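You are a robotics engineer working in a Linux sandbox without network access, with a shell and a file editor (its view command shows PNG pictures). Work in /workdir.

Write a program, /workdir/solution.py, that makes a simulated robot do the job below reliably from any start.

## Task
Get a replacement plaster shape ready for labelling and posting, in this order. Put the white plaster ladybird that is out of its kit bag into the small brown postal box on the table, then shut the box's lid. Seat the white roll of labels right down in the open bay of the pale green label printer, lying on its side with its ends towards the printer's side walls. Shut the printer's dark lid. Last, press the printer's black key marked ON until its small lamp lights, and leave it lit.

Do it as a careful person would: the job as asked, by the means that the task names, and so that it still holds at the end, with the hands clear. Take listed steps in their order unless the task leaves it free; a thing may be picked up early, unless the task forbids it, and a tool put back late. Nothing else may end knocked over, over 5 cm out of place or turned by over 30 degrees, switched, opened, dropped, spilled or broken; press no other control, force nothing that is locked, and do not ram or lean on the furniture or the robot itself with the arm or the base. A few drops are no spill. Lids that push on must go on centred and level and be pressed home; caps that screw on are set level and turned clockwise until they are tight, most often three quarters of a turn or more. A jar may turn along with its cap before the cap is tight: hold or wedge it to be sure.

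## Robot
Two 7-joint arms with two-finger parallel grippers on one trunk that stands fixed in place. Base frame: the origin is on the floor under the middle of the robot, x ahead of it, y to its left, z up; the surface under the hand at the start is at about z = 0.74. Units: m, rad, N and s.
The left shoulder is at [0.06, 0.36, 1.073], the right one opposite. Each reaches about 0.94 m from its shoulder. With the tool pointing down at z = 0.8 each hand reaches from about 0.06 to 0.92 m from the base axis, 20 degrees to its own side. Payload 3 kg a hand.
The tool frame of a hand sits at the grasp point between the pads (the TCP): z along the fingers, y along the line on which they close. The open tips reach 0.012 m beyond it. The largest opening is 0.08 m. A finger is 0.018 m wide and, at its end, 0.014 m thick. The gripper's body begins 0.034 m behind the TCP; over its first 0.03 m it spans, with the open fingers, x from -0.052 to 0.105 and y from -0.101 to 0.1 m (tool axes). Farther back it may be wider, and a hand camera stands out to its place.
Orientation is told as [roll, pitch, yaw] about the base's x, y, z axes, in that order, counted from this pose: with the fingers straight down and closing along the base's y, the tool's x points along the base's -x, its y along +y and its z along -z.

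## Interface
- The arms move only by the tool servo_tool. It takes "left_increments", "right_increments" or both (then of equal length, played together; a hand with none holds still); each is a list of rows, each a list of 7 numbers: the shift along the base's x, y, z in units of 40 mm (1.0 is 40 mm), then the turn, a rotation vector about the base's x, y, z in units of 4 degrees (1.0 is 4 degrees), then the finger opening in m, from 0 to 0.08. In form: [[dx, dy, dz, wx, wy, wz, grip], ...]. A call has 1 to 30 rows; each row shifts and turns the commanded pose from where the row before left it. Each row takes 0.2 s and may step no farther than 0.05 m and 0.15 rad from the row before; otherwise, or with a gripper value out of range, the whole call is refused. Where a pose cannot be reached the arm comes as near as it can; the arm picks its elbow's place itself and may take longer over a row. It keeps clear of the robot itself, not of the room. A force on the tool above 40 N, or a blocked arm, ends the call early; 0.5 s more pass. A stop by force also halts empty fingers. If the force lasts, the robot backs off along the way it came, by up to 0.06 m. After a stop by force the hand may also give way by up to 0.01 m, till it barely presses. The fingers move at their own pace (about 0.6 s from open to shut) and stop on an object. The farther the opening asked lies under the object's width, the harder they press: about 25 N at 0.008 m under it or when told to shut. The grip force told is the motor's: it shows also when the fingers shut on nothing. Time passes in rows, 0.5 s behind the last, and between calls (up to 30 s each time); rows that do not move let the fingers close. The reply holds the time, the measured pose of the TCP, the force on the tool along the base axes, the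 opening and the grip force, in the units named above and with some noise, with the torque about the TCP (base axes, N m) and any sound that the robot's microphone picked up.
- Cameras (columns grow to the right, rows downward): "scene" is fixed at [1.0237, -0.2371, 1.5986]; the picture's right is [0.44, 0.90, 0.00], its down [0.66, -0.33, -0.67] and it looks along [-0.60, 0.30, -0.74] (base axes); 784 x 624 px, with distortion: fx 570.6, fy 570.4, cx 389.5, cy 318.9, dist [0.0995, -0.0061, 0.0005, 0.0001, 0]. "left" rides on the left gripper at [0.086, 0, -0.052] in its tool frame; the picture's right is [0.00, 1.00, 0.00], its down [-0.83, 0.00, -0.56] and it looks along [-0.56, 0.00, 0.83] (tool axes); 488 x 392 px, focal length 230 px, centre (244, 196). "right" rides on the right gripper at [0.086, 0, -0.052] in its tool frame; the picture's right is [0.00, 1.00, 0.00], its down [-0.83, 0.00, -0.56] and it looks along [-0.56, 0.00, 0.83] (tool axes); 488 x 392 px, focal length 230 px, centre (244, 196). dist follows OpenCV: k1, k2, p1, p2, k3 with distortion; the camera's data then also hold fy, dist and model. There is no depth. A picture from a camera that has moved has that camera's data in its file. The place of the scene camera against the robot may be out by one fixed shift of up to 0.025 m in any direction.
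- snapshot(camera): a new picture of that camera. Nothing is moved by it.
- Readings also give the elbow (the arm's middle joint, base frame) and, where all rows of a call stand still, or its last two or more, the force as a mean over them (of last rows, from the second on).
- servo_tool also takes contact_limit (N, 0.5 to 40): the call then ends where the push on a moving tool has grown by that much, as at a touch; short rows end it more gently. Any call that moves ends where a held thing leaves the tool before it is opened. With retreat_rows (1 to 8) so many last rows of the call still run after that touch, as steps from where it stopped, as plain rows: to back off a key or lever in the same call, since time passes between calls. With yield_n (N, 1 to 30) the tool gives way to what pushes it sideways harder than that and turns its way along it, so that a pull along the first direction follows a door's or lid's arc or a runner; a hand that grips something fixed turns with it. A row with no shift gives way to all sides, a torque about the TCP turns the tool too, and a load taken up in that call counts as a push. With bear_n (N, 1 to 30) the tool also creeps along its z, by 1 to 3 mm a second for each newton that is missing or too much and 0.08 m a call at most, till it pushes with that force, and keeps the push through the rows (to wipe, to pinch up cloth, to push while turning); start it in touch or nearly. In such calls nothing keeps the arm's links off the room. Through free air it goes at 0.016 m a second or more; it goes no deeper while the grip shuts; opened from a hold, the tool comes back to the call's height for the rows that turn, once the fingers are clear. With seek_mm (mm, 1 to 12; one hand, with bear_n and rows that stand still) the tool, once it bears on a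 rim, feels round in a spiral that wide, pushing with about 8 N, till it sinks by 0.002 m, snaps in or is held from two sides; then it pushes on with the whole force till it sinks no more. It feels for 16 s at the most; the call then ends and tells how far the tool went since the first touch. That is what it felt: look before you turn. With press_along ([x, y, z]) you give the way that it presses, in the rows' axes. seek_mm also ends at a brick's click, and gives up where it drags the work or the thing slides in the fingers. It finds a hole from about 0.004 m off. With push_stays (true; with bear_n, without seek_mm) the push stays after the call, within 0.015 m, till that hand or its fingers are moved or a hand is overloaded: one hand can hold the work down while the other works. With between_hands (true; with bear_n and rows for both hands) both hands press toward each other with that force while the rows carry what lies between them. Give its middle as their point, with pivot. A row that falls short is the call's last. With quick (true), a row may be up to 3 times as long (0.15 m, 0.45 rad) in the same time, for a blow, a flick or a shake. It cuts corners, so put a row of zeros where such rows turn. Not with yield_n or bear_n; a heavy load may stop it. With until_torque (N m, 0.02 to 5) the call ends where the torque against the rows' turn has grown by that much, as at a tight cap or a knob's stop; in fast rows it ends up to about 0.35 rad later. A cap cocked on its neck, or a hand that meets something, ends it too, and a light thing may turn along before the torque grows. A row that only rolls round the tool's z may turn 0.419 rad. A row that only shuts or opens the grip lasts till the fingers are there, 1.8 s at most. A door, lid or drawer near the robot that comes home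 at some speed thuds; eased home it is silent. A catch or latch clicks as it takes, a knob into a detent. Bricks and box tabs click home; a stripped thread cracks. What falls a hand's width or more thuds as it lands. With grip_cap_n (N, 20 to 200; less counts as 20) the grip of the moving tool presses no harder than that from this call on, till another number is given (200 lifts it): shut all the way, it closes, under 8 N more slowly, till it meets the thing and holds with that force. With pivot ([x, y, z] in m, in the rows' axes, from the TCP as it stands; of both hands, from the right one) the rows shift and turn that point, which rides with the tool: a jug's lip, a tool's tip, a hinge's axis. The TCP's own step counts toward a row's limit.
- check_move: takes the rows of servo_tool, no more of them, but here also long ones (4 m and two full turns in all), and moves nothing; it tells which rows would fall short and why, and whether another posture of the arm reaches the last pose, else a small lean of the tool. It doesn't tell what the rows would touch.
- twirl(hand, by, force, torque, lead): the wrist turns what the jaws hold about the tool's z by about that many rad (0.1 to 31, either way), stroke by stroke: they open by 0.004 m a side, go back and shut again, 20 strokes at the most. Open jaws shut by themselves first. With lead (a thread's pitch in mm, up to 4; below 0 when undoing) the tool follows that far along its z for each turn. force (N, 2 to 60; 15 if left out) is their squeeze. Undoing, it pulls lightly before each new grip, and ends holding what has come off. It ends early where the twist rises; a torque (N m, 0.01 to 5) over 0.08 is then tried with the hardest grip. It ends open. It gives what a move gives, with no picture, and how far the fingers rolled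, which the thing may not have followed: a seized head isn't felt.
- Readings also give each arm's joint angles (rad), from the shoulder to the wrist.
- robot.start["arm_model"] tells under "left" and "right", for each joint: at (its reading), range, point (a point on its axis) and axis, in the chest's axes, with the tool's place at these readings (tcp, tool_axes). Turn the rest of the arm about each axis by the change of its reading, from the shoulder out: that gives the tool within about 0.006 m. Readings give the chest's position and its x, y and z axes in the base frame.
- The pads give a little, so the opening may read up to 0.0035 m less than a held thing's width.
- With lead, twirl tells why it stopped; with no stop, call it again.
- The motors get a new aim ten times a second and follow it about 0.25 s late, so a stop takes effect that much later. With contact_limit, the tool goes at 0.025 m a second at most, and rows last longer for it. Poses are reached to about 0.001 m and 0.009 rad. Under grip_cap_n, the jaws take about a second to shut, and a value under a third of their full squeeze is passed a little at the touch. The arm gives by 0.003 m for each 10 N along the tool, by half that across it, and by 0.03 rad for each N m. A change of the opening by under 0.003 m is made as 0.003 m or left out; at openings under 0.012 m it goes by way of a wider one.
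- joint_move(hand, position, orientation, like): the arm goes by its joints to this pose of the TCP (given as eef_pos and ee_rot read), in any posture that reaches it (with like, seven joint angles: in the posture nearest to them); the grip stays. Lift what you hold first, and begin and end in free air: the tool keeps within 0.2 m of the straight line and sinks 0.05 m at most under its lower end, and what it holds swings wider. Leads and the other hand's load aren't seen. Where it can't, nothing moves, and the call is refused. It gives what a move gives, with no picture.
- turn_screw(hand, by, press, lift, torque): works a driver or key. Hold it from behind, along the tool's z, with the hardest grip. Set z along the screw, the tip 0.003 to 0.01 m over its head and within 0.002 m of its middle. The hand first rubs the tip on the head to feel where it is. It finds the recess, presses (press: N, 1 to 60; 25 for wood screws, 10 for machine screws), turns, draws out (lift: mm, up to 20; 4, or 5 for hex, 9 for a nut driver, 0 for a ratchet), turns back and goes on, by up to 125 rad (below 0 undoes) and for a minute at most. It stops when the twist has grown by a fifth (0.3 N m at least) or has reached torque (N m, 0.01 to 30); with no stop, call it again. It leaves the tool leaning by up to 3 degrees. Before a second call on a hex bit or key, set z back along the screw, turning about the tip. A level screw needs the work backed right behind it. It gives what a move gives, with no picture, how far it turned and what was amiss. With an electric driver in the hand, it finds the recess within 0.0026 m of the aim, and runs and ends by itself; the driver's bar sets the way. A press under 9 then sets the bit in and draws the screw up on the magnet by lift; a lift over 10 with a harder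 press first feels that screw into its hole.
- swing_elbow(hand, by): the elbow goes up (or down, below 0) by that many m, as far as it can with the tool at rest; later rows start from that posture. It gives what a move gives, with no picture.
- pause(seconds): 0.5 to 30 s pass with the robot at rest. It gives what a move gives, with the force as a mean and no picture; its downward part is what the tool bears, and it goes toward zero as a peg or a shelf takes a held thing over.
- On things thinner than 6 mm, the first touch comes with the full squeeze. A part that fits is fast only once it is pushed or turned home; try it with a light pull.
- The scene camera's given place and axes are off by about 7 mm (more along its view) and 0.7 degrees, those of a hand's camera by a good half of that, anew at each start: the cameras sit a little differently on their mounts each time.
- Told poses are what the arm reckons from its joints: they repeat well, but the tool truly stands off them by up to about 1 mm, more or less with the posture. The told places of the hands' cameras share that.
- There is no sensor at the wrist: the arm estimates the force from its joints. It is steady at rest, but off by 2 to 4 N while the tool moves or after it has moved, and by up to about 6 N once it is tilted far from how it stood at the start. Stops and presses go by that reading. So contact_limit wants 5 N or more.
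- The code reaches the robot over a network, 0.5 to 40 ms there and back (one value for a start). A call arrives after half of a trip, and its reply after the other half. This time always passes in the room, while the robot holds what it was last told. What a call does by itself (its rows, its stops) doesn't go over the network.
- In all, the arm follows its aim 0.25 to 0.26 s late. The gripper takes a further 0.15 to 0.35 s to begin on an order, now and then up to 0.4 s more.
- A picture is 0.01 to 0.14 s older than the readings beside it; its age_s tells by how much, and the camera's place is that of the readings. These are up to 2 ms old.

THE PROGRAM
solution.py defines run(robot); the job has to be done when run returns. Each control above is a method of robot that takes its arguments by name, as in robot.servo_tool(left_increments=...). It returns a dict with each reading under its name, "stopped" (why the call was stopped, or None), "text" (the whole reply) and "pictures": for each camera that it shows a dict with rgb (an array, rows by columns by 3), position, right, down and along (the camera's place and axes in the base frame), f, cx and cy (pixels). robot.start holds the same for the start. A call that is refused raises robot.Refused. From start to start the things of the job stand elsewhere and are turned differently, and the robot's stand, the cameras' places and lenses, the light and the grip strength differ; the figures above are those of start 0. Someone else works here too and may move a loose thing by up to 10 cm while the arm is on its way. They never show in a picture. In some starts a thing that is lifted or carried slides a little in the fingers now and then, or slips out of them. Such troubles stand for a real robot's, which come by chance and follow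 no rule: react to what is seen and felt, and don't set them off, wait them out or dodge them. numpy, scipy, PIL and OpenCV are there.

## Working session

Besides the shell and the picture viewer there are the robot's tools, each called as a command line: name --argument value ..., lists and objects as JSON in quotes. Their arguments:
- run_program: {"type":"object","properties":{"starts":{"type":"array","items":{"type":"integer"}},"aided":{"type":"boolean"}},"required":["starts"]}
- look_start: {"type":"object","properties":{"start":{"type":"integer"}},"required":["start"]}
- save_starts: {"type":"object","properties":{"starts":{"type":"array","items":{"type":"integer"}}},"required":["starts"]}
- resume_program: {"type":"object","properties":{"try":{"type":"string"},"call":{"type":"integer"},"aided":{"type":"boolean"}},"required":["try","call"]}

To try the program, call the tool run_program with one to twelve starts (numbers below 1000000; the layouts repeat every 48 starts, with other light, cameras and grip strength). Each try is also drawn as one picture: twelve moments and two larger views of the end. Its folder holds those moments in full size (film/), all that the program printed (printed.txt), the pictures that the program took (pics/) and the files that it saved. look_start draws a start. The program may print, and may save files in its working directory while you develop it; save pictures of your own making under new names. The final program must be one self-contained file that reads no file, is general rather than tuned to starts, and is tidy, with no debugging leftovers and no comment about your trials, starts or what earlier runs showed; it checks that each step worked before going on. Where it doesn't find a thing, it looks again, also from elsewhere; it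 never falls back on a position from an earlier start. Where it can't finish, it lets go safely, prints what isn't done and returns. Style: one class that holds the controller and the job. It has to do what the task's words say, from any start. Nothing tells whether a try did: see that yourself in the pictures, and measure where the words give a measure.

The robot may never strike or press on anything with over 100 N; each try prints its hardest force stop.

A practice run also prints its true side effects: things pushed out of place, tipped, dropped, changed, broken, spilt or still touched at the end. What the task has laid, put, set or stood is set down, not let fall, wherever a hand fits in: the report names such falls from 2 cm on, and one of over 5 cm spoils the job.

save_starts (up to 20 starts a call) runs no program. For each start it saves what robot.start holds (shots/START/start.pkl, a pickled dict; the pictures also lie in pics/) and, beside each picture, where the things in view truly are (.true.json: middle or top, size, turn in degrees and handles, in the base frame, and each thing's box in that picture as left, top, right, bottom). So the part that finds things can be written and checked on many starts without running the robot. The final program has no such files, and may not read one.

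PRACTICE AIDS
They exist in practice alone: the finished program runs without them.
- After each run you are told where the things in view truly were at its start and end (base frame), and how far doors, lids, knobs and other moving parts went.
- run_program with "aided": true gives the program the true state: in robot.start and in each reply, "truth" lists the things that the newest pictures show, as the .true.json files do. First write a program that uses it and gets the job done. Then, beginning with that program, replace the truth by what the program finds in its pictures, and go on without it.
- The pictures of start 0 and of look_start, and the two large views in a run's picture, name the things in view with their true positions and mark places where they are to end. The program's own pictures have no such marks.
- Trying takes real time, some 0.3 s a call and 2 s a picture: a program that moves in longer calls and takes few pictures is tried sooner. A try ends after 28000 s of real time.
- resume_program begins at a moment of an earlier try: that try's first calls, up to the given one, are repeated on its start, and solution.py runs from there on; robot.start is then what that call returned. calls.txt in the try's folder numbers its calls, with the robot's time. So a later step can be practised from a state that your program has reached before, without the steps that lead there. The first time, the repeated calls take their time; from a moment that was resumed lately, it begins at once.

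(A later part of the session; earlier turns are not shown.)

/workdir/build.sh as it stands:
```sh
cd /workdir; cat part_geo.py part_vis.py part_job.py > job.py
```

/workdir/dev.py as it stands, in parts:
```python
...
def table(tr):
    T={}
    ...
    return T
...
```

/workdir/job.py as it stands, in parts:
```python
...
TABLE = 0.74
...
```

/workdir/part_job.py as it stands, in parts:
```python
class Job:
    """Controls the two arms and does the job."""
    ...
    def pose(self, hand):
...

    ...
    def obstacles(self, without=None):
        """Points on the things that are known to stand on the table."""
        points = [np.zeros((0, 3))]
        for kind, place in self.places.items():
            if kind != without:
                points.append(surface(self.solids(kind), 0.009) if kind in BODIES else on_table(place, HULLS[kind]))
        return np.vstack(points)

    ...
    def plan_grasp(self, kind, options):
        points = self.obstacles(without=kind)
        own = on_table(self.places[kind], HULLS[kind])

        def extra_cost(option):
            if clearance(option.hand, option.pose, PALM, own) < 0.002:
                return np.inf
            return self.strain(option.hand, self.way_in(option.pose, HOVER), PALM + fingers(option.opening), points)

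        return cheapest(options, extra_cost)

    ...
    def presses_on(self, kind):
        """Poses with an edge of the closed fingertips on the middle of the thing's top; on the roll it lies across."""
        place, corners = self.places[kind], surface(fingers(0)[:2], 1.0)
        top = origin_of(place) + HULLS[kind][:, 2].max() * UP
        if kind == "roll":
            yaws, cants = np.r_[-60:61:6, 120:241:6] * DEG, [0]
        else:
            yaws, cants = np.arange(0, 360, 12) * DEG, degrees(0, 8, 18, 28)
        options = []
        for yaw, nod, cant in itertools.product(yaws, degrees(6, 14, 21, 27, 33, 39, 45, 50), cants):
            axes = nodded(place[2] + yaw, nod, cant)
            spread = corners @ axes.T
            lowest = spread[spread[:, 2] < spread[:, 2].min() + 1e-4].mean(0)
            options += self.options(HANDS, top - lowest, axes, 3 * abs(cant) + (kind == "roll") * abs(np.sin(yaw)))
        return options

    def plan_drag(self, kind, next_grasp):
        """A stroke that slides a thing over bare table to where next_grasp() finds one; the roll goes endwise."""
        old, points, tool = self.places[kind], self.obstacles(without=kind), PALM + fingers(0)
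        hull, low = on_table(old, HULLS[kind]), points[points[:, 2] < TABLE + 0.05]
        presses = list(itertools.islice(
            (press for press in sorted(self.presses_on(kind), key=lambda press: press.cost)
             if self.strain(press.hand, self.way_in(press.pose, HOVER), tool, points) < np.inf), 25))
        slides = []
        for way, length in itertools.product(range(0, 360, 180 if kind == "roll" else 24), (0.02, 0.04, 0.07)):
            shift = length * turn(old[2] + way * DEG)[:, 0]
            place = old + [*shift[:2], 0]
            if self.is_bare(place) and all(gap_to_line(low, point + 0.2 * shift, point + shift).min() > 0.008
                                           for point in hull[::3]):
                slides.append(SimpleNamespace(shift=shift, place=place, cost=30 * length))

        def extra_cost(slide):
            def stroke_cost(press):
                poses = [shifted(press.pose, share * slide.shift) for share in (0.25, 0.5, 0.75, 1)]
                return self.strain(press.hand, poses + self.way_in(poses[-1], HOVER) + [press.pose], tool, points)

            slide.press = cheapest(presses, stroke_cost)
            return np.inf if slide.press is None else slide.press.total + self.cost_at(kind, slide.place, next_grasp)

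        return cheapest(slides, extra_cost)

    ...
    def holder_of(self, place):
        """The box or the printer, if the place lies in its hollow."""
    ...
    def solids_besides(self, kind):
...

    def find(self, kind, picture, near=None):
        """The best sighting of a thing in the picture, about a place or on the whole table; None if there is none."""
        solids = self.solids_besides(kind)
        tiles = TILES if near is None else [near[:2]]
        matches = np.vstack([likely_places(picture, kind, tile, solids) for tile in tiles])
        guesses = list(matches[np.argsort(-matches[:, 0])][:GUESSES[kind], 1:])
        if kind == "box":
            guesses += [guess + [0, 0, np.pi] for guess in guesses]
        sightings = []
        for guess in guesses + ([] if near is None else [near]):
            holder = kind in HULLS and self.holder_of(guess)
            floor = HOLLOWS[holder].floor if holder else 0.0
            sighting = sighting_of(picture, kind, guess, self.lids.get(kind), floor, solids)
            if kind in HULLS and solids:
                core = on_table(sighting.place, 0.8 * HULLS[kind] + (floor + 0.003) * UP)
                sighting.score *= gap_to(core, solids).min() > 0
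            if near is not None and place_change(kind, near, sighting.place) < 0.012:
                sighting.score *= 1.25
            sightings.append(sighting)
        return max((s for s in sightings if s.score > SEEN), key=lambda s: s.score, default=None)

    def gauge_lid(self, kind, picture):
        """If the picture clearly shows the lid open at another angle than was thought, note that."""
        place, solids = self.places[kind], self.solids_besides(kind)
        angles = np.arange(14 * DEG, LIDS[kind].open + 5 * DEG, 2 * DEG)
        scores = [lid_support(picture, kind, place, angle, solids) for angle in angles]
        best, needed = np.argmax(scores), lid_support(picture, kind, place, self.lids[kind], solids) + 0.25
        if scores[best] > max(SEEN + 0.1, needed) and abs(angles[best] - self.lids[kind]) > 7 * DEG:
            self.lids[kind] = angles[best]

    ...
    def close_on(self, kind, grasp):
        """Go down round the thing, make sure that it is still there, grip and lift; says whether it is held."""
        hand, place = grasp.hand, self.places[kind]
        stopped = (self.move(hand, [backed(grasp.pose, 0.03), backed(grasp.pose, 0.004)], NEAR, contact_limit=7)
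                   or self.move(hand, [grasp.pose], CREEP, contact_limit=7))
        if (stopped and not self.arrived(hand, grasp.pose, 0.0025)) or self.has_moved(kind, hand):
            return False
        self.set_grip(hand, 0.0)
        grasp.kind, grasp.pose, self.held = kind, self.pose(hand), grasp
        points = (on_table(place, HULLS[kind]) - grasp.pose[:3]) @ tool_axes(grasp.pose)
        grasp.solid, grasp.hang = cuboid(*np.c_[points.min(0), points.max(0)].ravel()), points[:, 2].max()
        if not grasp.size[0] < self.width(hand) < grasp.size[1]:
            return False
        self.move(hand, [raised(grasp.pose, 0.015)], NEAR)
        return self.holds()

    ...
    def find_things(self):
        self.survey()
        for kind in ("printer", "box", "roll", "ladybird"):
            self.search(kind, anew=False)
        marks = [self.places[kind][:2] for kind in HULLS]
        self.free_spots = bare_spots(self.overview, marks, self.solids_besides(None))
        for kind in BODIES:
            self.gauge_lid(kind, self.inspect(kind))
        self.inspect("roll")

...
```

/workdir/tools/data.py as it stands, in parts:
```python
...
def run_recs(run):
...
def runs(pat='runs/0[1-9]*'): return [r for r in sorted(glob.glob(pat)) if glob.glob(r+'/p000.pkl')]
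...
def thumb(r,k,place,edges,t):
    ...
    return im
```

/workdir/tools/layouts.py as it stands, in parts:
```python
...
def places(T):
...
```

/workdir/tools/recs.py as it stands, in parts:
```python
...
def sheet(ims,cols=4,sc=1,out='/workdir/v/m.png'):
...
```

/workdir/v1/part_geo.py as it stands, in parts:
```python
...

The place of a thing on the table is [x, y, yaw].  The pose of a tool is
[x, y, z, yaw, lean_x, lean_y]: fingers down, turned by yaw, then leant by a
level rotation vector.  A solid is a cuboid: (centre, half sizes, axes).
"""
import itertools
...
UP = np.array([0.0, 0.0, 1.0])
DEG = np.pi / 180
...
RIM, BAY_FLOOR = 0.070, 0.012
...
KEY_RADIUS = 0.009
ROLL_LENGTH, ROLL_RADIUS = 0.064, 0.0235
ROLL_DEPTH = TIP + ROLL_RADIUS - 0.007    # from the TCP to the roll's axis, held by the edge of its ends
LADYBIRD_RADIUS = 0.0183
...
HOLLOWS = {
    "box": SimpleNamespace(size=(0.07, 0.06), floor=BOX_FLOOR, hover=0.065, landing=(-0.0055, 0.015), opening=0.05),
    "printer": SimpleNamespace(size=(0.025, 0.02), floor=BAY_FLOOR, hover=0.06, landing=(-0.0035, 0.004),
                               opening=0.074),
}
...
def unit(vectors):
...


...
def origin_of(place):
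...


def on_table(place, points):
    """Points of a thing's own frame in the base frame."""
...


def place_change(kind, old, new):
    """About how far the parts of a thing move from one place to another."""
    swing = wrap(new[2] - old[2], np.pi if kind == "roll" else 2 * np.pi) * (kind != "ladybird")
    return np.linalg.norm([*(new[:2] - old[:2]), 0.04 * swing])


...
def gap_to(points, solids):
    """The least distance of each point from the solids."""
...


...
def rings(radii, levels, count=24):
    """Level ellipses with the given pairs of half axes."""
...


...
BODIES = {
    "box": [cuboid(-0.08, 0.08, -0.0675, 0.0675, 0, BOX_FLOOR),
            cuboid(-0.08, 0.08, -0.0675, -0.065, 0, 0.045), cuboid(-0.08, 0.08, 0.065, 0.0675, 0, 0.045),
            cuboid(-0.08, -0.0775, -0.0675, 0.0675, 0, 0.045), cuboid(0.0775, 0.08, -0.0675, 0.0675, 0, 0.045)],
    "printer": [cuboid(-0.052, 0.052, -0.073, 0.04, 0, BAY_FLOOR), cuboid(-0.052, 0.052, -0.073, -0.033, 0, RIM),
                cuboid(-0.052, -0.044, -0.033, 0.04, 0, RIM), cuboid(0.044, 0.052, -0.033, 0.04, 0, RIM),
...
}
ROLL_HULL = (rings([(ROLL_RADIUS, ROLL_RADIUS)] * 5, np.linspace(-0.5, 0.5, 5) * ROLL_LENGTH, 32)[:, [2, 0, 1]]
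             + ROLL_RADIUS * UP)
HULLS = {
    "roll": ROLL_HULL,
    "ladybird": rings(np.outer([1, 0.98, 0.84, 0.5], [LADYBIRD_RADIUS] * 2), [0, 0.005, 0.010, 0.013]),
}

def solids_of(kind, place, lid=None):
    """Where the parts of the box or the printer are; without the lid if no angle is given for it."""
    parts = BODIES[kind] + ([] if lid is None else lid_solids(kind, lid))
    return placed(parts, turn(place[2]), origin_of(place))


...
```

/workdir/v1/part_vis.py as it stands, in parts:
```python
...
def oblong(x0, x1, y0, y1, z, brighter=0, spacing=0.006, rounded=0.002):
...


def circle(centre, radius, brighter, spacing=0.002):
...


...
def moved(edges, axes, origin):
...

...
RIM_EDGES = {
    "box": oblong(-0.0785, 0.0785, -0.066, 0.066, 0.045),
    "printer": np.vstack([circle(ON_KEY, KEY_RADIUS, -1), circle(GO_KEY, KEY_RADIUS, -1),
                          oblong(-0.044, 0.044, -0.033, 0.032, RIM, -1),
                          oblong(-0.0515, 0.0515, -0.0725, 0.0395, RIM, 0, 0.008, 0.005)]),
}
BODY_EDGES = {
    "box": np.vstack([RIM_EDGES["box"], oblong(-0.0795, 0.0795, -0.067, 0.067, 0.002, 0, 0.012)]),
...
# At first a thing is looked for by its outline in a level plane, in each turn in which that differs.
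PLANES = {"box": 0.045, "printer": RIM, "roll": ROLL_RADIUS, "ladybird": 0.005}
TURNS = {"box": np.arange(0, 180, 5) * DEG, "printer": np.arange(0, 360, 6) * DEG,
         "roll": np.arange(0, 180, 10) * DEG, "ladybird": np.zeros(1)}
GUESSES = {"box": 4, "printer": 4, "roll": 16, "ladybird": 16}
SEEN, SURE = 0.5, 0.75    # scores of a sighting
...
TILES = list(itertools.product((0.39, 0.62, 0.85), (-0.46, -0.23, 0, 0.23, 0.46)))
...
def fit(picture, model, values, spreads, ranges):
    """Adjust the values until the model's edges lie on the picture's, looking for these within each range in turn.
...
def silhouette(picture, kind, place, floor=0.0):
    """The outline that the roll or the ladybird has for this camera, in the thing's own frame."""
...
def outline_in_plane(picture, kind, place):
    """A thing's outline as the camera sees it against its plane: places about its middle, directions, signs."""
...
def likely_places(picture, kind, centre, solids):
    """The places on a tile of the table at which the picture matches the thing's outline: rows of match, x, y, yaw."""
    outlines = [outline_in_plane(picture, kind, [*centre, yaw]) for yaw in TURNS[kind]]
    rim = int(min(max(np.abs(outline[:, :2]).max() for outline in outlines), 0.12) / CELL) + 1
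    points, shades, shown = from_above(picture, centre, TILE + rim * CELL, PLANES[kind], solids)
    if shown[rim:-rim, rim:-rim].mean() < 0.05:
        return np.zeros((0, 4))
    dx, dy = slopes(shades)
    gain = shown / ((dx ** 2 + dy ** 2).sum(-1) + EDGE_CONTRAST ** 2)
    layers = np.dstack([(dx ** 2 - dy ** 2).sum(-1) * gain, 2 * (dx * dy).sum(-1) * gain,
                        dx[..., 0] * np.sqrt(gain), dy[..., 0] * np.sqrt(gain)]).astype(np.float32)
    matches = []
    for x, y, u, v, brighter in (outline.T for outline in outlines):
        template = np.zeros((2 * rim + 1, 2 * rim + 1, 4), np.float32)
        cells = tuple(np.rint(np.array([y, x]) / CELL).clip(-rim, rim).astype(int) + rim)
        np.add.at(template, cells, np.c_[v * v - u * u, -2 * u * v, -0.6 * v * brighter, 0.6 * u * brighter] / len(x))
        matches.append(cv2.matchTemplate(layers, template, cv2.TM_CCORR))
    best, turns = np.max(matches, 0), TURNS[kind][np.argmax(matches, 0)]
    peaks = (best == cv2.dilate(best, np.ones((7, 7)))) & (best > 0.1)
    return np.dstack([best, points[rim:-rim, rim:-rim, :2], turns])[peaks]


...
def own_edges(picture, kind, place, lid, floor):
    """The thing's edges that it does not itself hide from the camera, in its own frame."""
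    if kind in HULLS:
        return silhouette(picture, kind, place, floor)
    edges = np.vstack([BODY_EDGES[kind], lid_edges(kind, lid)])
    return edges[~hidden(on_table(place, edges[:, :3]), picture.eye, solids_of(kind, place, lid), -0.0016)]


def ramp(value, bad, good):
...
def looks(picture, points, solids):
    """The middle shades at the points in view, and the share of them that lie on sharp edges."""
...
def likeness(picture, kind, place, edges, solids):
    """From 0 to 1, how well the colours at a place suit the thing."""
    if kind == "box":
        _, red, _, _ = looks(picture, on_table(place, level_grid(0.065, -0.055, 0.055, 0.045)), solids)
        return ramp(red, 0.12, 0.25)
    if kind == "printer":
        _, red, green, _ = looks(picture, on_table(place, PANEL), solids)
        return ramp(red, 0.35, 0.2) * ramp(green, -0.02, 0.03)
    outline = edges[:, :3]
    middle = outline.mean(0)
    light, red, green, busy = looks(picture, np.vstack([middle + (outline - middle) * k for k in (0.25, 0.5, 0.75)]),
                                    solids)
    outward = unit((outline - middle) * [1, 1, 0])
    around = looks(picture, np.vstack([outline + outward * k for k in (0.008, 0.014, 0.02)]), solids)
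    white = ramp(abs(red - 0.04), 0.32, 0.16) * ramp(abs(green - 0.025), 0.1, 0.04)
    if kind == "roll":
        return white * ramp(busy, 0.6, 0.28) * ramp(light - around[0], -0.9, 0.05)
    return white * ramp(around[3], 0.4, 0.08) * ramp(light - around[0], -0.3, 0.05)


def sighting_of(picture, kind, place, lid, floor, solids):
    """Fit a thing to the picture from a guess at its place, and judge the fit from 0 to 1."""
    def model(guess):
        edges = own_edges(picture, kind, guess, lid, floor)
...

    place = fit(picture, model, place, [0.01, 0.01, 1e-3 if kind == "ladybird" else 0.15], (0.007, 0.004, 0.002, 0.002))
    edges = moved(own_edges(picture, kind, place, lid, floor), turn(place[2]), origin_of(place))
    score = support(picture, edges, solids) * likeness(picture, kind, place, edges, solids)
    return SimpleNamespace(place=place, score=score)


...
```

View /workdir/v/m.png

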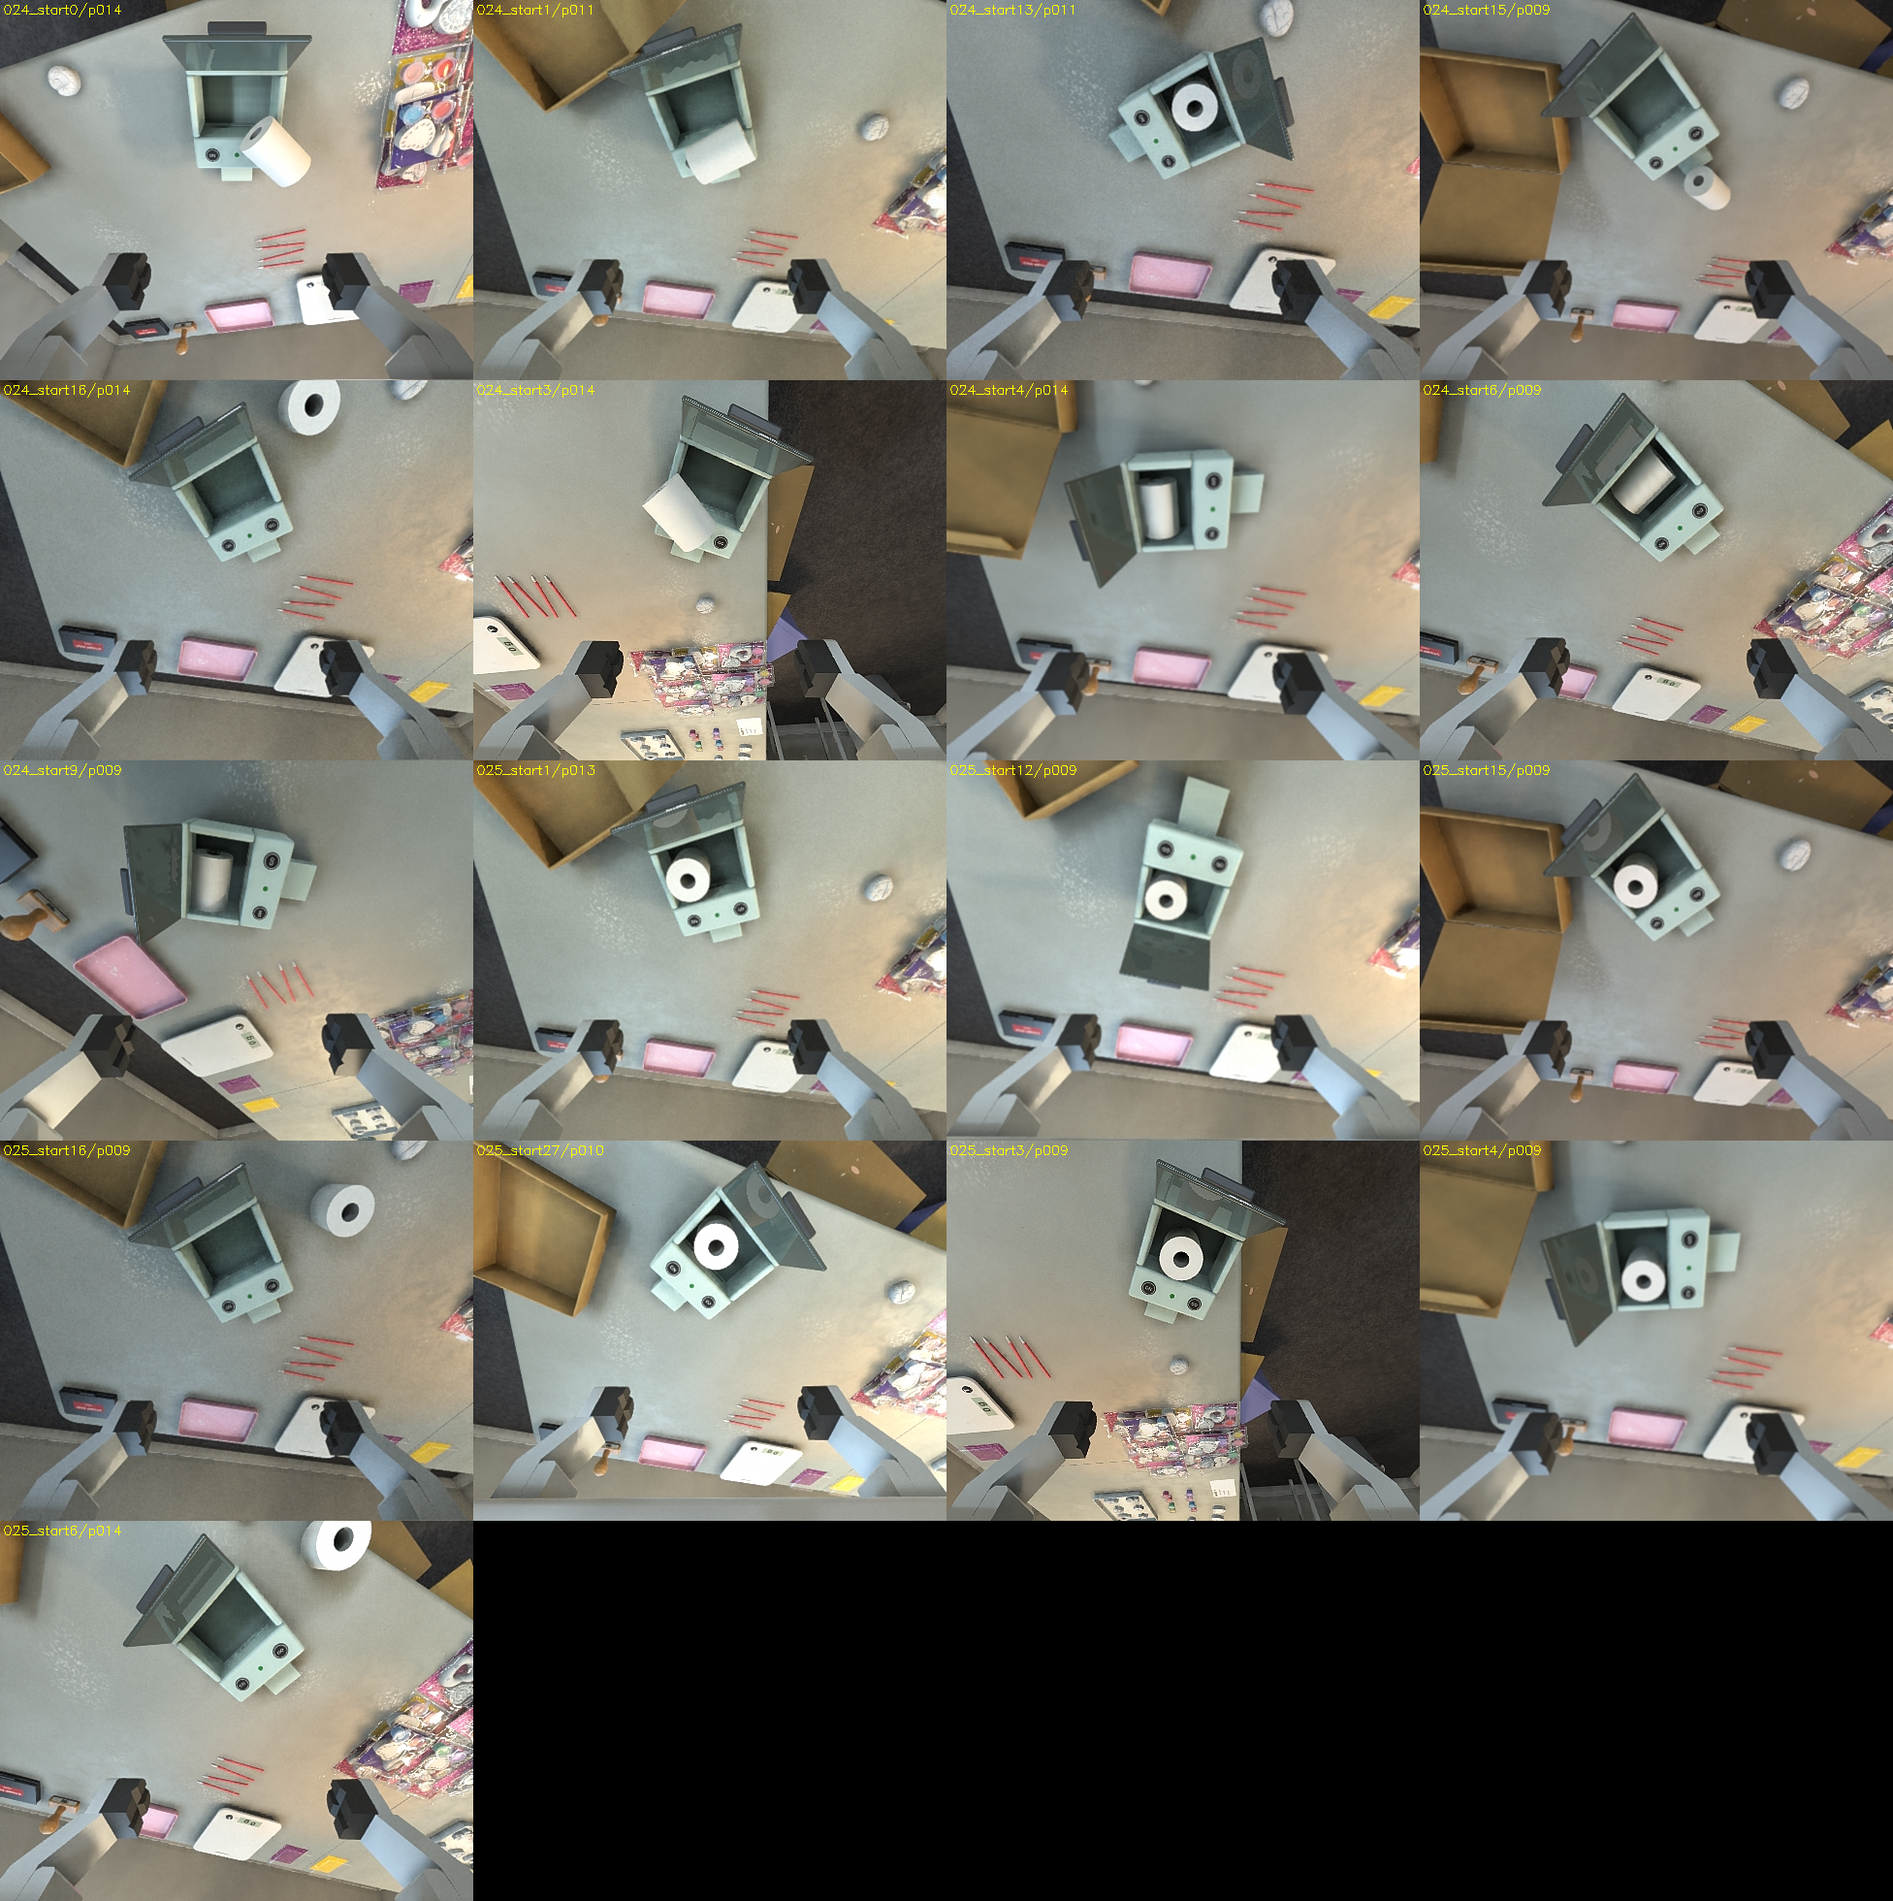

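```bash
cd /workdir; python3 - <<'E'
def sub(f,pairs):
    s=open(f).read()
    for a,b in pairs:
        assert s.count(a)==1,(f,a,s.count(a))
        s=s.replace(a,b)
    open(f,'w').write(s)
sub('part_geo.py',[
('''The place of a thing on the table is [x, y, yaw].  The pose of a tool is
[x, y, z, yaw, lean_x, lean_y]: fingers down, turned by yaw, then leant by a
level rotation vector.  A solid is a cuboid: (centre, half sizes, axes).
''','''The place of a thing on the table is [x, y, yaw]; if the roll stands on its end,
the height of its foot is a fourth value.  The pose of a tool is
[x, y, z, yaw, lean_x, lean_y]: fingers down, turned by yaw, then leant by a
level rotation vector.  A solid is a cuboid: (centre, half sizes, axes).
'''),
("ROLL_LENGTH, ROLL_RADIUS = 0.064, 0.0235\n","ROLL_LENGTH, ROLL_RADIUS, CORE_RADIUS = 0.064, 0.0235, 0.008\n"),
("size=(0.025, 0.02), floor=BAY_FLOOR","size=(0.035, 0.025), floor=BAY_FLOOR"),
('''ROLL_HULL = (rings([(ROLL_RADIUS, ROLL_RADIUS)] * 5, np.linspace(-0.5, 0.5, 5) * ROLL_LENGTH, 32)[:, [2, 0, 1]]
             + ROLL_RADIUS * UP)
HULLS = {
    "roll": ROLL_HULL,
''','''STANDING_ROLL = rings([(ROLL_RADIUS, ROLL_RADIUS)] * 5, np.linspace(0, ROLL_LENGTH, 5), 32)
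HULLS = {
    "standing roll": STANDING_ROLL,
    "roll": STANDING_ROLL[:, [2, 0, 1]] + [-ROLL_LENGTH / 2, 0, ROLL_RADIUS],
'''),
('''def solids_of(kind, place, lid=None):''','''def stands(place):
    return len(place) > 3


def hull_at(kind, place):
    """Points on the roll or the ladybird at a place."""
    return on_table(place, STANDING_ROLL + place[3] * UP if stands(place) else HULLS[kind])


def solids_of(kind, place, lid=None):'''),
("    return np.linalg.norm([*(new[:2] - old[:2]), 0.04 * swing])","    return np.linalg.norm([*(new[:2] - old[:2]), 0.04 * swing, 0.04 * (stands(old) != stands(new))])"),
])
sub('part_vis.py',[
('''                          oblong(-0.0515, 0.0515, -0.0725, 0.0395, RIM, 0, 0.008, 0.005)]),
''','''                          oblong(-0.0515, 0.0515, -0.0725, 0.0395, RIM, 0, 0.008, 0.005)]),
    "standing roll": np.vstack([circle(ROLL_LENGTH * UP, ROLL_RADIUS, 1), circle(ROLL_LENGTH * UP, CORE_RADIUS, -1)]),
'''),
('''PLANES = {"box": 0.045, "printer": RIM, "roll": ROLL_RADIUS, "ladybird": 0.005}''','''PLANES = {"box": 0.045, "printer": RIM, "roll": ROLL_RADIUS, "standing roll": ROLL_LENGTH, "ladybird": 0.005}'''),
('''"roll": np.arange(0, 180, 10) * DEG, "ladybird": np.zeros(1)}''','''"roll": np.arange(0, 180, 10) * DEG, "standing roll": np.zeros(1), "ladybird": np.zeros(1)}'''),
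('''"roll": 16, "ladybird": 16}''','''"roll": 16, "standing roll": 6, "ladybird": 16}'''),
('''    if kind in HULLS:
        return silhouette(''','''    if kind == "standing roll":
        return moved(RIM_EDGES[kind], np.eye(3), floor * UP)
    if kind in HULLS:
        return silhouette('''),
('''    light, red, green, busy = looks(picture, np.vstack([middle + (outline - middle) * k for k in (0.25, 0.5, 0.75)]),
                                    solids)
    outward = unit((outline - middle) * [1, 1, 0])
    around = looks(picture, np.vstack([outline + outward * k for k in (0.008, 0.014, 0.02)]), solids)
    white = ramp(abs(red - 0.04), 0.32, 0.16) * ramp(abs(green - 0.025), 0.1, 0.04)
''','''    outward = unit((outline - middle) * [1, 1, 0])
    if kind == "standing roll":
        inside, outside = [middle + outward * k for k in (0.013, 0.016, 0.019)], [middle + outward * 0.004]
    else:
        inside = [middle + (outline - middle) * k for k in (0.25, 0.5, 0.75)]
        outside = [outline + outward * k for k in (0.008, 0.014, 0.02)]
    (light, red, green, busy), around = (looks(picture, np.vstack(points), solids) for points in (inside, outside))
    white = ramp(abs(red - 0.04), 0.32, 0.16) * ramp(abs(green - 0.025), 0.1, 0.04)
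    if kind == "standing roll":
        return white * ramp(light - around[0], 0.2, 0.6)
'''),
('''    place = fit(picture, model, place, [0.01, 0.01, 1e-3 if kind == "ladybird" else 0.15], (0.007, 0.004, 0.002, 0.002))
''','''    place = fit(picture, model, place, [0.01, 0.01, 0.15 if TURNS[kind].any() else 1e-3], (0.007, 0.004, 0.002, 0.002))
'''),
('''    return SimpleNamespace(place=place, score=score)''','''    return SimpleNamespace(place=np.array([*place[:2], 0, floor]) if kind == "standing roll" else place, score=score)'''),
])
s=open('part_job.py').read()
a=s.index("    def find(self, kind"); b=s.index("    def gauge_lid")
s=s[:a]+'''    def sightings(self, kind, picture, near):
        """Fit a thing to the picture at the likely places, about a place or on the whole table."""
        solids = self.solids_besides(kind)
        tiles = TILES if near is None else [near[:2]]
        matches = np.vstack([likely_places(picture, kind, tile, solids) for tile in tiles])
        guesses = list(matches[np.argsort(-matches[:, 0])][:GUESSES[kind], 1:])
        if kind == "box":
            guesses += [guess + [0, 0, np.pi] for guess in guesses]
        for guess in guesses + ([] if near is None else [near[:3]]):
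            holder = kind in HULLS and self.holder_of(guess)
            floor = HOLLOWS[holder].floor if holder else 0.0
            sighting = sighting_of(picture, kind, guess, self.lids.get(kind), floor, solids)
            if kind in HULLS and solids:
                core = on_table(sighting.place, 0.8 * HULLS[kind] + (floor + 0.003) * UP)
                sighting.score *= gap_to(core, solids).min() > 0
            yield sighting

    def find(self, kind, picture, near=None):
        """The best sighting of a thing in the picture, or None; one that agrees with the place near counts more."""
        sightings = list(self.sightings(kind, picture, near))
        if kind == "roll":
            sightings += self.sightings("standing roll", picture, near)
        for sighting in sightings:
            if near is not None and place_change(kind, near, sighting.place) < 0.012:
                sighting.score *= 1.25
        return max((s for s in sightings if s.score > SEEN), key=lambda s: s.score, default=None)

'''+s[b:]
open('part_job.py','w').write(s)
sub('part_job.py',[
("if kind in BODIES else on_table(place, HULLS[kind]))","if kind in BODIES else hull_at(kind, place))"),
("own = on_table(self.places[kind], HULLS[kind])","own = hull_at(kind, self.places[kind])"),
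("top = origin_of(place) + HULLS[kind][:, 2].max() * UP","top = np.array([*place[:2], hull_at(kind, place)[:, 2].max()])"),
("hull, low = on_table(old, HULLS[kind]), points","hull, low = hull_at(kind, old), points"),
("place = old + [*shift[:2], 0]","place = np.array([*(old[:2] + shift[:2]), *old[2:]])"),
("points = (on_table(place, HULLS[kind]) - grasp.pose[:3])","points = (hull_at(kind, place) - grasp.pose[:3])"),
("marks = [self.places[kind][:2] for kind in HULLS]",'marks = [self.places[kind][:2] for kind in ("roll", "ladybird")]'),
])
E
sh build.sh; cat tools/data.py | head -50
```

```text
"""Logged pictures with truth, as calibrated pictures."""
import sys,os; sys.path[:0]=['/workdir','/workdir/tools']
import job; from job import *; from recs import *; from layouts import places,things
np.set_printoptions(suppress=True,precision=3,linewidth=200)
LID={'box':'postal box lid','printer':'printer lid'}
def lens_of(p): return np.array([p['f'],p['cx']-.5,p['cy']-.5])
def run_recs(run):
    R=[load(f) for f in sorted(glob.glob(run+'/p[0-9]*.pkl'))]; M={}
    for h in HANDS:
        ims=[r['pic']['rgb'] for r in R if r['camera']==h and r['read'][h+'_width']>.079][:5]
        if ims: M[h]=mount_of(np.mean(ims,0),lens_of([r for r in R if r['camera']==h][0]['pic']))
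    for r in R:
        h=r['camera']; p=r['pic']; m=M[h]; told=np.array([p['right'],p['down'],p['along']]).T
        axes=told@rotation(m[3:]).T; eye=p['position']-axes@m[:3]
        ta=Rotation.from_euler('xyz',r['read'][h+'_ee_rot']).as_matrix()@FINGERS_DOWN; pos=np.array(r['read'][h+'_eef_pos']); w=r['read'][h+'_width']
        parts=fingers(w)+PALM[:1]
        if r['held']: parts=parts+([cuboid(-.024,.024,-.032,.032,.005,.052)] if w>.055 else [cuboid(-.025,.025,-.025,.025,-.02,.03)] if w>.042 else [cuboid(-.019,.019,-.019,.019,-.003,.014)])
        r['picture']=picture_of(p['rgb'],lens_of(p),eye,axes,placed(parts,ta,pos)); r['true']=places(r['truth']); r['name']=run[5:].replace('start','')+'/'+r['file'][-7:-4]
        r['tlid']={k:r['known'][n]['now']*DEG for k,n in LID.items() if n in r['known']}
    return R
def runs(pat='runs/0[1-9]*'): return [r for r in sorted(glob.glob(pat)) if glob.glob(r+'/p000.pkl')]
def wanted(r):
    """kinds that the job asks of this picture"""
    c=r['chain']
    if 'kinds' in r: return r['kinds']
    if 'survey' in c: return list(PLANES)
    if 'switch_on' in c: return ['printer']
    if 'move_roll' in c: return ['roll']
    if 'pack_ladybird' in c: return ['box'] if r['held'] else ['ladybird']
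    if 'load_roll' in c: return ['printer'] if r['held'] else ['roll']
    p=r['picture']; best=min((k for k in r['places'] if k in ('box','printer') or 'find_things' in c and k=='roll'),key=lambda k:np.linalg.norm(project(p,on_table(r['places'][k],VIEW_POINTS[k]))-[244,150]))
    return [best]
def err(kind,a,b):
    return np.linalg.norm(a[:2]-b[:2]), 0 if kind=='ladybird' else abs(wrap(a[2]-b[2],np.pi if kind=='roll' else 2*np.pi))/DEG
def known_solids(r,k):
    P={**places(r['known'])}; return [s for n in BODIES if n!=k and n in P for s in solids_of(n,P[n],r['tlid'].get(n,LIDS[n].open))]
def floor_of(r,k,q):
    P=places(r['known'])
    if k=='roll' and 'printer' in P and np.linalg.norm(P['printer'][:2]-q[:2])<.025: return BAY_FLOOR
    if k=='ladybird' and 'box' in P and np.linalg.norm(P['box'][:2]-q[:2])<.06: return BOX_FLOOR
    return 0
def thumb(r,k,place,edges,t):
    p=r['picture']; c=project(p,on_table(place,[0,0,.02])); d=np.linalg.norm(p.eye-origin_of(place)); h=(.06 if k in HULLS else .2 if k=='box' else .12)*230/d; n=150 if k in HULLS else 240; sc=n/(2*h)
    M=np.array([[sc,0,n/2-sc*c[0]],[0,sc,n/2-sc*c[1]]]); im=cv2.warpAffine(np.ascontiguousarray(r['pic']['rgb'][...,::-1]),M,(n,n),flags=cv2.INTER_CUBIC)
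    for q in project(p,edges[::2 if k in HULLS else 1,:3]): cv2.circle(im,tuple((M@[*q,1]).round().astype(int)),1,(0,0,255),-1)
    for i,l in enumerate(t.split('|')): cv2.putText(im,l,(2,11+12*i),0,.38,(0,0,0),3); cv2.putText(im,l,(2,11+12*i),0,.38,(0,255,255),1)
    return im
```

```bash
cd /workdir; cat > tools/standeval.py <<'E'
from data import *; import time, multiprocessing as mp
cv2.setNumThreads(1)
def do(run):
    rows=[]
    for r in run_recs(run):
        t=r['truth'].get('label roll'); up=bool(t) and t['tilt']==90 and t['centre'][2]>.77 and abs(t['centre'][2]-.776)>.002 and not r['held']
        if 'roll' not in r.get('kinds',[]) and not up: continue
        J=Job.__new__(Job); J.places=dict(r.get('before',{}).get('roll',r['places'])); J.lids=dict(r['lids']); J.held=None
        near=None if 'survey' in r['chain'] else J.places['roll']
        S=max(J.sightings('standing roll',r['picture'],near),key=lambda s:s.score,default=None)
        if S is None: continue
        L=max(J.sightings('roll',r['picture'],near),key=lambda s:s.score).score if up else 0
        q=S.place; ed=moved(RIM_EDGES['standing roll'],np.eye(3),origin_of(q)+q[3]*UP)
        rows.append((up,S.score,L,r['name'],(q[:2]-t['centre'][:2])*1000 if up else 0,q[3],thumb(r,'roll',np.r_[q[:2]+(r['picture'].eye[:2]-q[:2])*-.2,0],ed,'%s|%.2f %.2f'%(r['name'],S.score,L))))
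    return rows
if __name__=='__main__':
    with mp.Pool(2) as pool: rows=sum(pool.map(do,[r for p in sys.argv[1:] for r in runs(p)]),[])
    U=[r for r in rows if r[0]]; N=sorted([r for r in rows if not r[0]],key=lambda r:-r[1])
    for r in U: print('%.2f lying %.2f'%r[1:3],*r[3:6])
    print(len(N),'false',[(round(r[1],2),r[3]) for r in N[:8]])
    sheet([r[-1] for r in U+N[:10]],10,1.2)
E
export OMP_NUM_THREADS=1 OPENBLAS_NUM_THREADS=1; time python3 tools/standeval.py 'runs/019*' 'runs/02[0245]*'
```

```text
multiprocessing.pool.RemoteTraceback: 
"""
Traceback (most recent call last):
  File "/workdir/tools/standeval.py", line 10, in do
    S=max(J.sightings('standing roll',r['picture'],near),key=lambda s:s.score,default=None)
  File "/workdir/job.py", line 1092, in sightings
    matches = np.vstack([likely_places(picture, kind, tile, solids) for tile in tiles])
                         ~~~~~~~~~~~~~^^^^^^^^^^^^^^^^^^^^^^^^^^^^^
  File "/workdir/job.py", line 515, in likely_places
    points, shades, shown = from_above(picture, centre, TILE + rim * CELL, PLANES[kind], solids)
                            ~~~~~~~~~~^^^^^^^^^^^^^^^^^^^^^^^^^^^^^^^^^^^^^^^^^^^^^^^^^^^^^^^^^^
  File "/workdir/job.py", line 493, in from_above
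    return points, sample(cv2.GaussianBlur(picture.shades, (0, 0), blur), project(picture, points)), shown
                          ~~~~~~~~~~~~~~~~^^^^^^^^^^^^^^^^^^^^^^^^^^^^^^
cv2.error: OpenCV(4.12.0) /io/opencv/modules/imgproc/src/smooth.dispatch.cpp:293: error: (-215:Assertion failed) ksize.width > 0 && ksize.width % 2 == 1 && ksize.height > 0 && ksize.height % 2 == 1 in function 'createGaussianKernels'

"""

The above exception was the direct cause of the following exception:

Traceback (most recent call last):
  File "/workdir/tools/standeval.py", line 17, in <module>
    with mp.Pool(2) as pool: rows=sum(pool.map(do,[r for p in sys.argv[1:] for r in runs(p)]),[])
                                      ~~~~~~~~^^^^^^^^^^^^^^^^^^^^^^^^^^^^^^^^^^^^^^^^^^^^^^^
cv2.error: OpenCV(4.12.0) /io/opencv/modules/imgproc/src/smooth.dispatch.cpp:293: error: (-215:Assertion failed) ksize.width > 0 && ksize.width % 2 == 1 && ksize.height > 0 && ksize.height % 2 == 1 in function 'createGaussianKernels'


real	0m49.283s
user	1m32.898s
sys	0m1.158s
```

View /workdir/v/m.png

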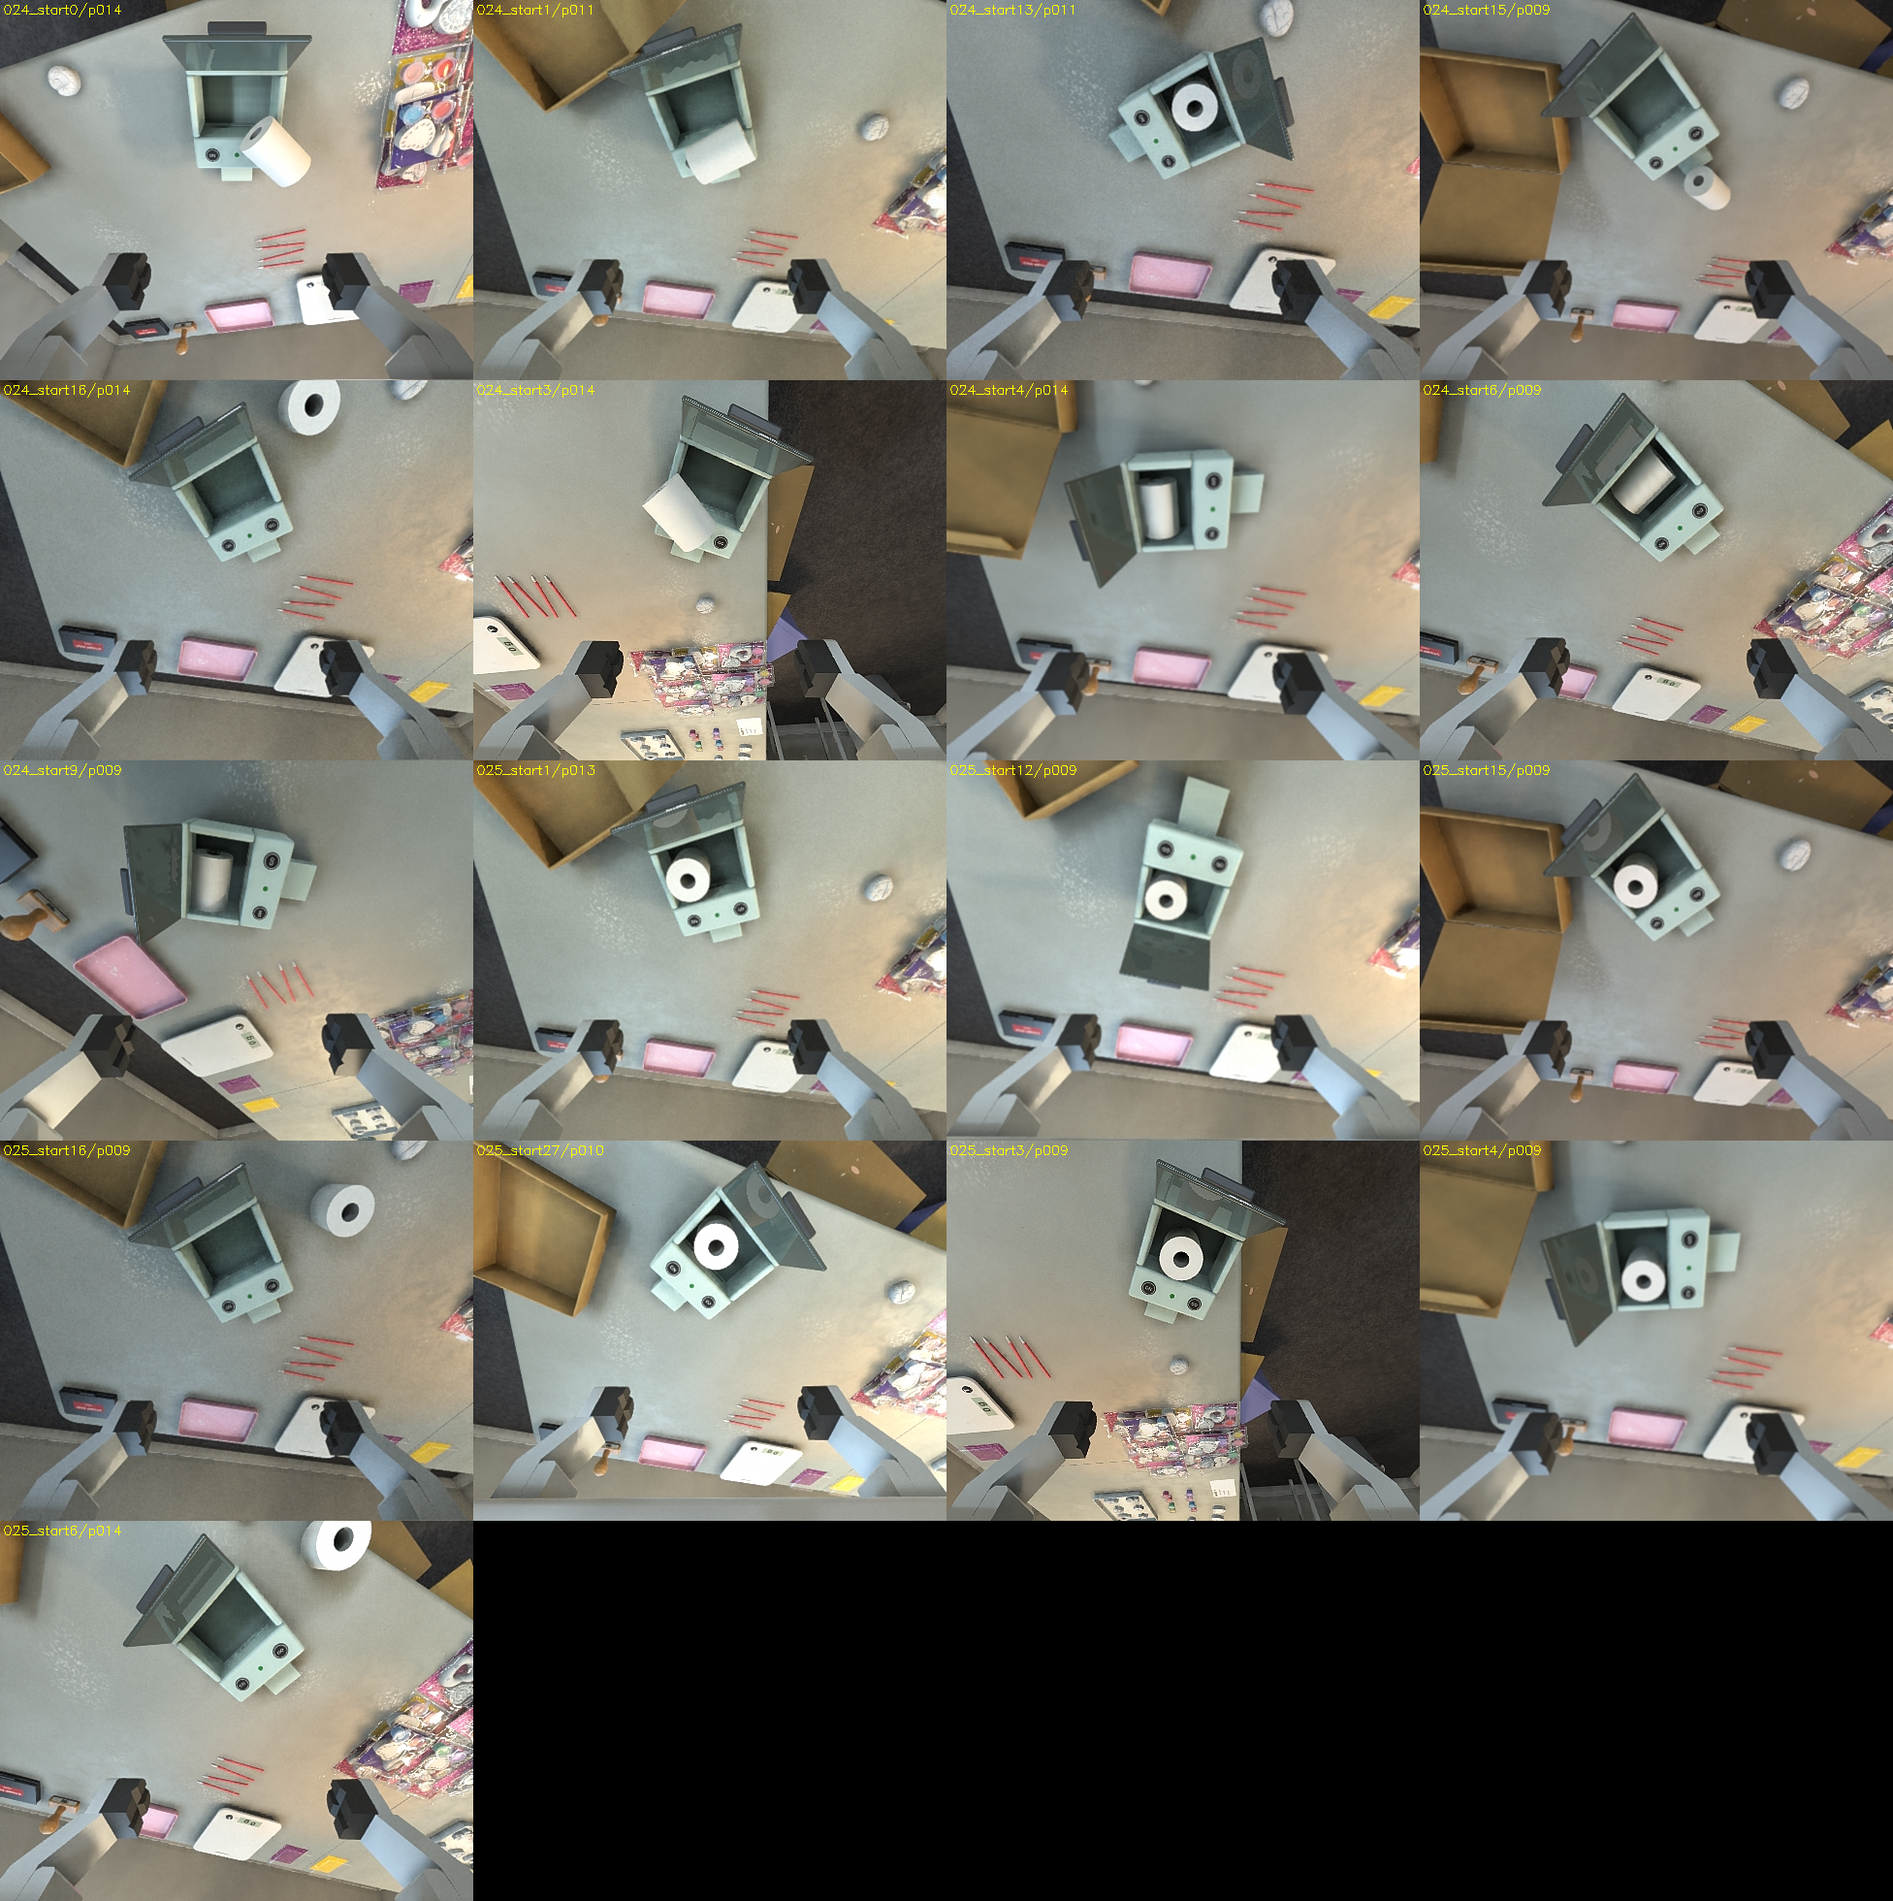

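```bash
cd /workdir; python3 - <<'E'
s=open('part_vis.py').read()
a='''    outlines = [outline_in_plane(picture, kind, [*centre, yaw]) for yaw in TURNS[kind]]
'''
s=s.replace(a,'''    if picture.eye[2] < TABLE + PLANES[kind] + 0.03:
        return np.zeros((0, 4))
'''+a)
open('part_vis.py','w').write(s)
E
sh build.sh; export OMP_NUM_THREADS=1 OPENBLAS_NUM_THREADS=1; time python3 tools/standeval.py 'runs/019*' 'runs/02[0245]*'
```

```text
1.00 lying 0.43 024_13/011 [ 1.57  -0.154] 0.012
0.95 lying 0.31 024_16/014 [ 2.108 -0.959] 0.0
1.00 lying 0.27 025_1/013 [ 1.36  -1.047] 0.012
1.00 lying 0.31 025_12/009 [-0.012  0.514] 0.012
1.00 lying 0.32 025_15/009 [-0.819  1.847] 0.012
0.99 lying 0.40 025_16/009 [ 1.915 -1.423] 0.0
1.00 lying 0.40 025_27/010 [-0.105  0.441] 0.012
1.00 lying 0.31 025_3/009 [0.409 1.32 ] 0.012
1.00 lying 0.34 025_4/009 [0.445 0.62 ] 0.012
0.92 lying 0.39 025_6/014 [ 1.908 -0.711] 0.0
517 false [(np.float64(0.93), '019_55/001'), (np.float64(0.92), '019_51/001'), (np.float64(0.89), '025_3/001'), (np.float64(0.89), '022_83/001'), (np.float64(0.89), '024_16/000'), (np.float64(0.88), '020_73/001'), (np.float64(0.87), '022_88/001'), (np.float64(0.87), '020_78/001')]
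real	1m6.613s
user	1m53.486s
sys	0m3.798s
```

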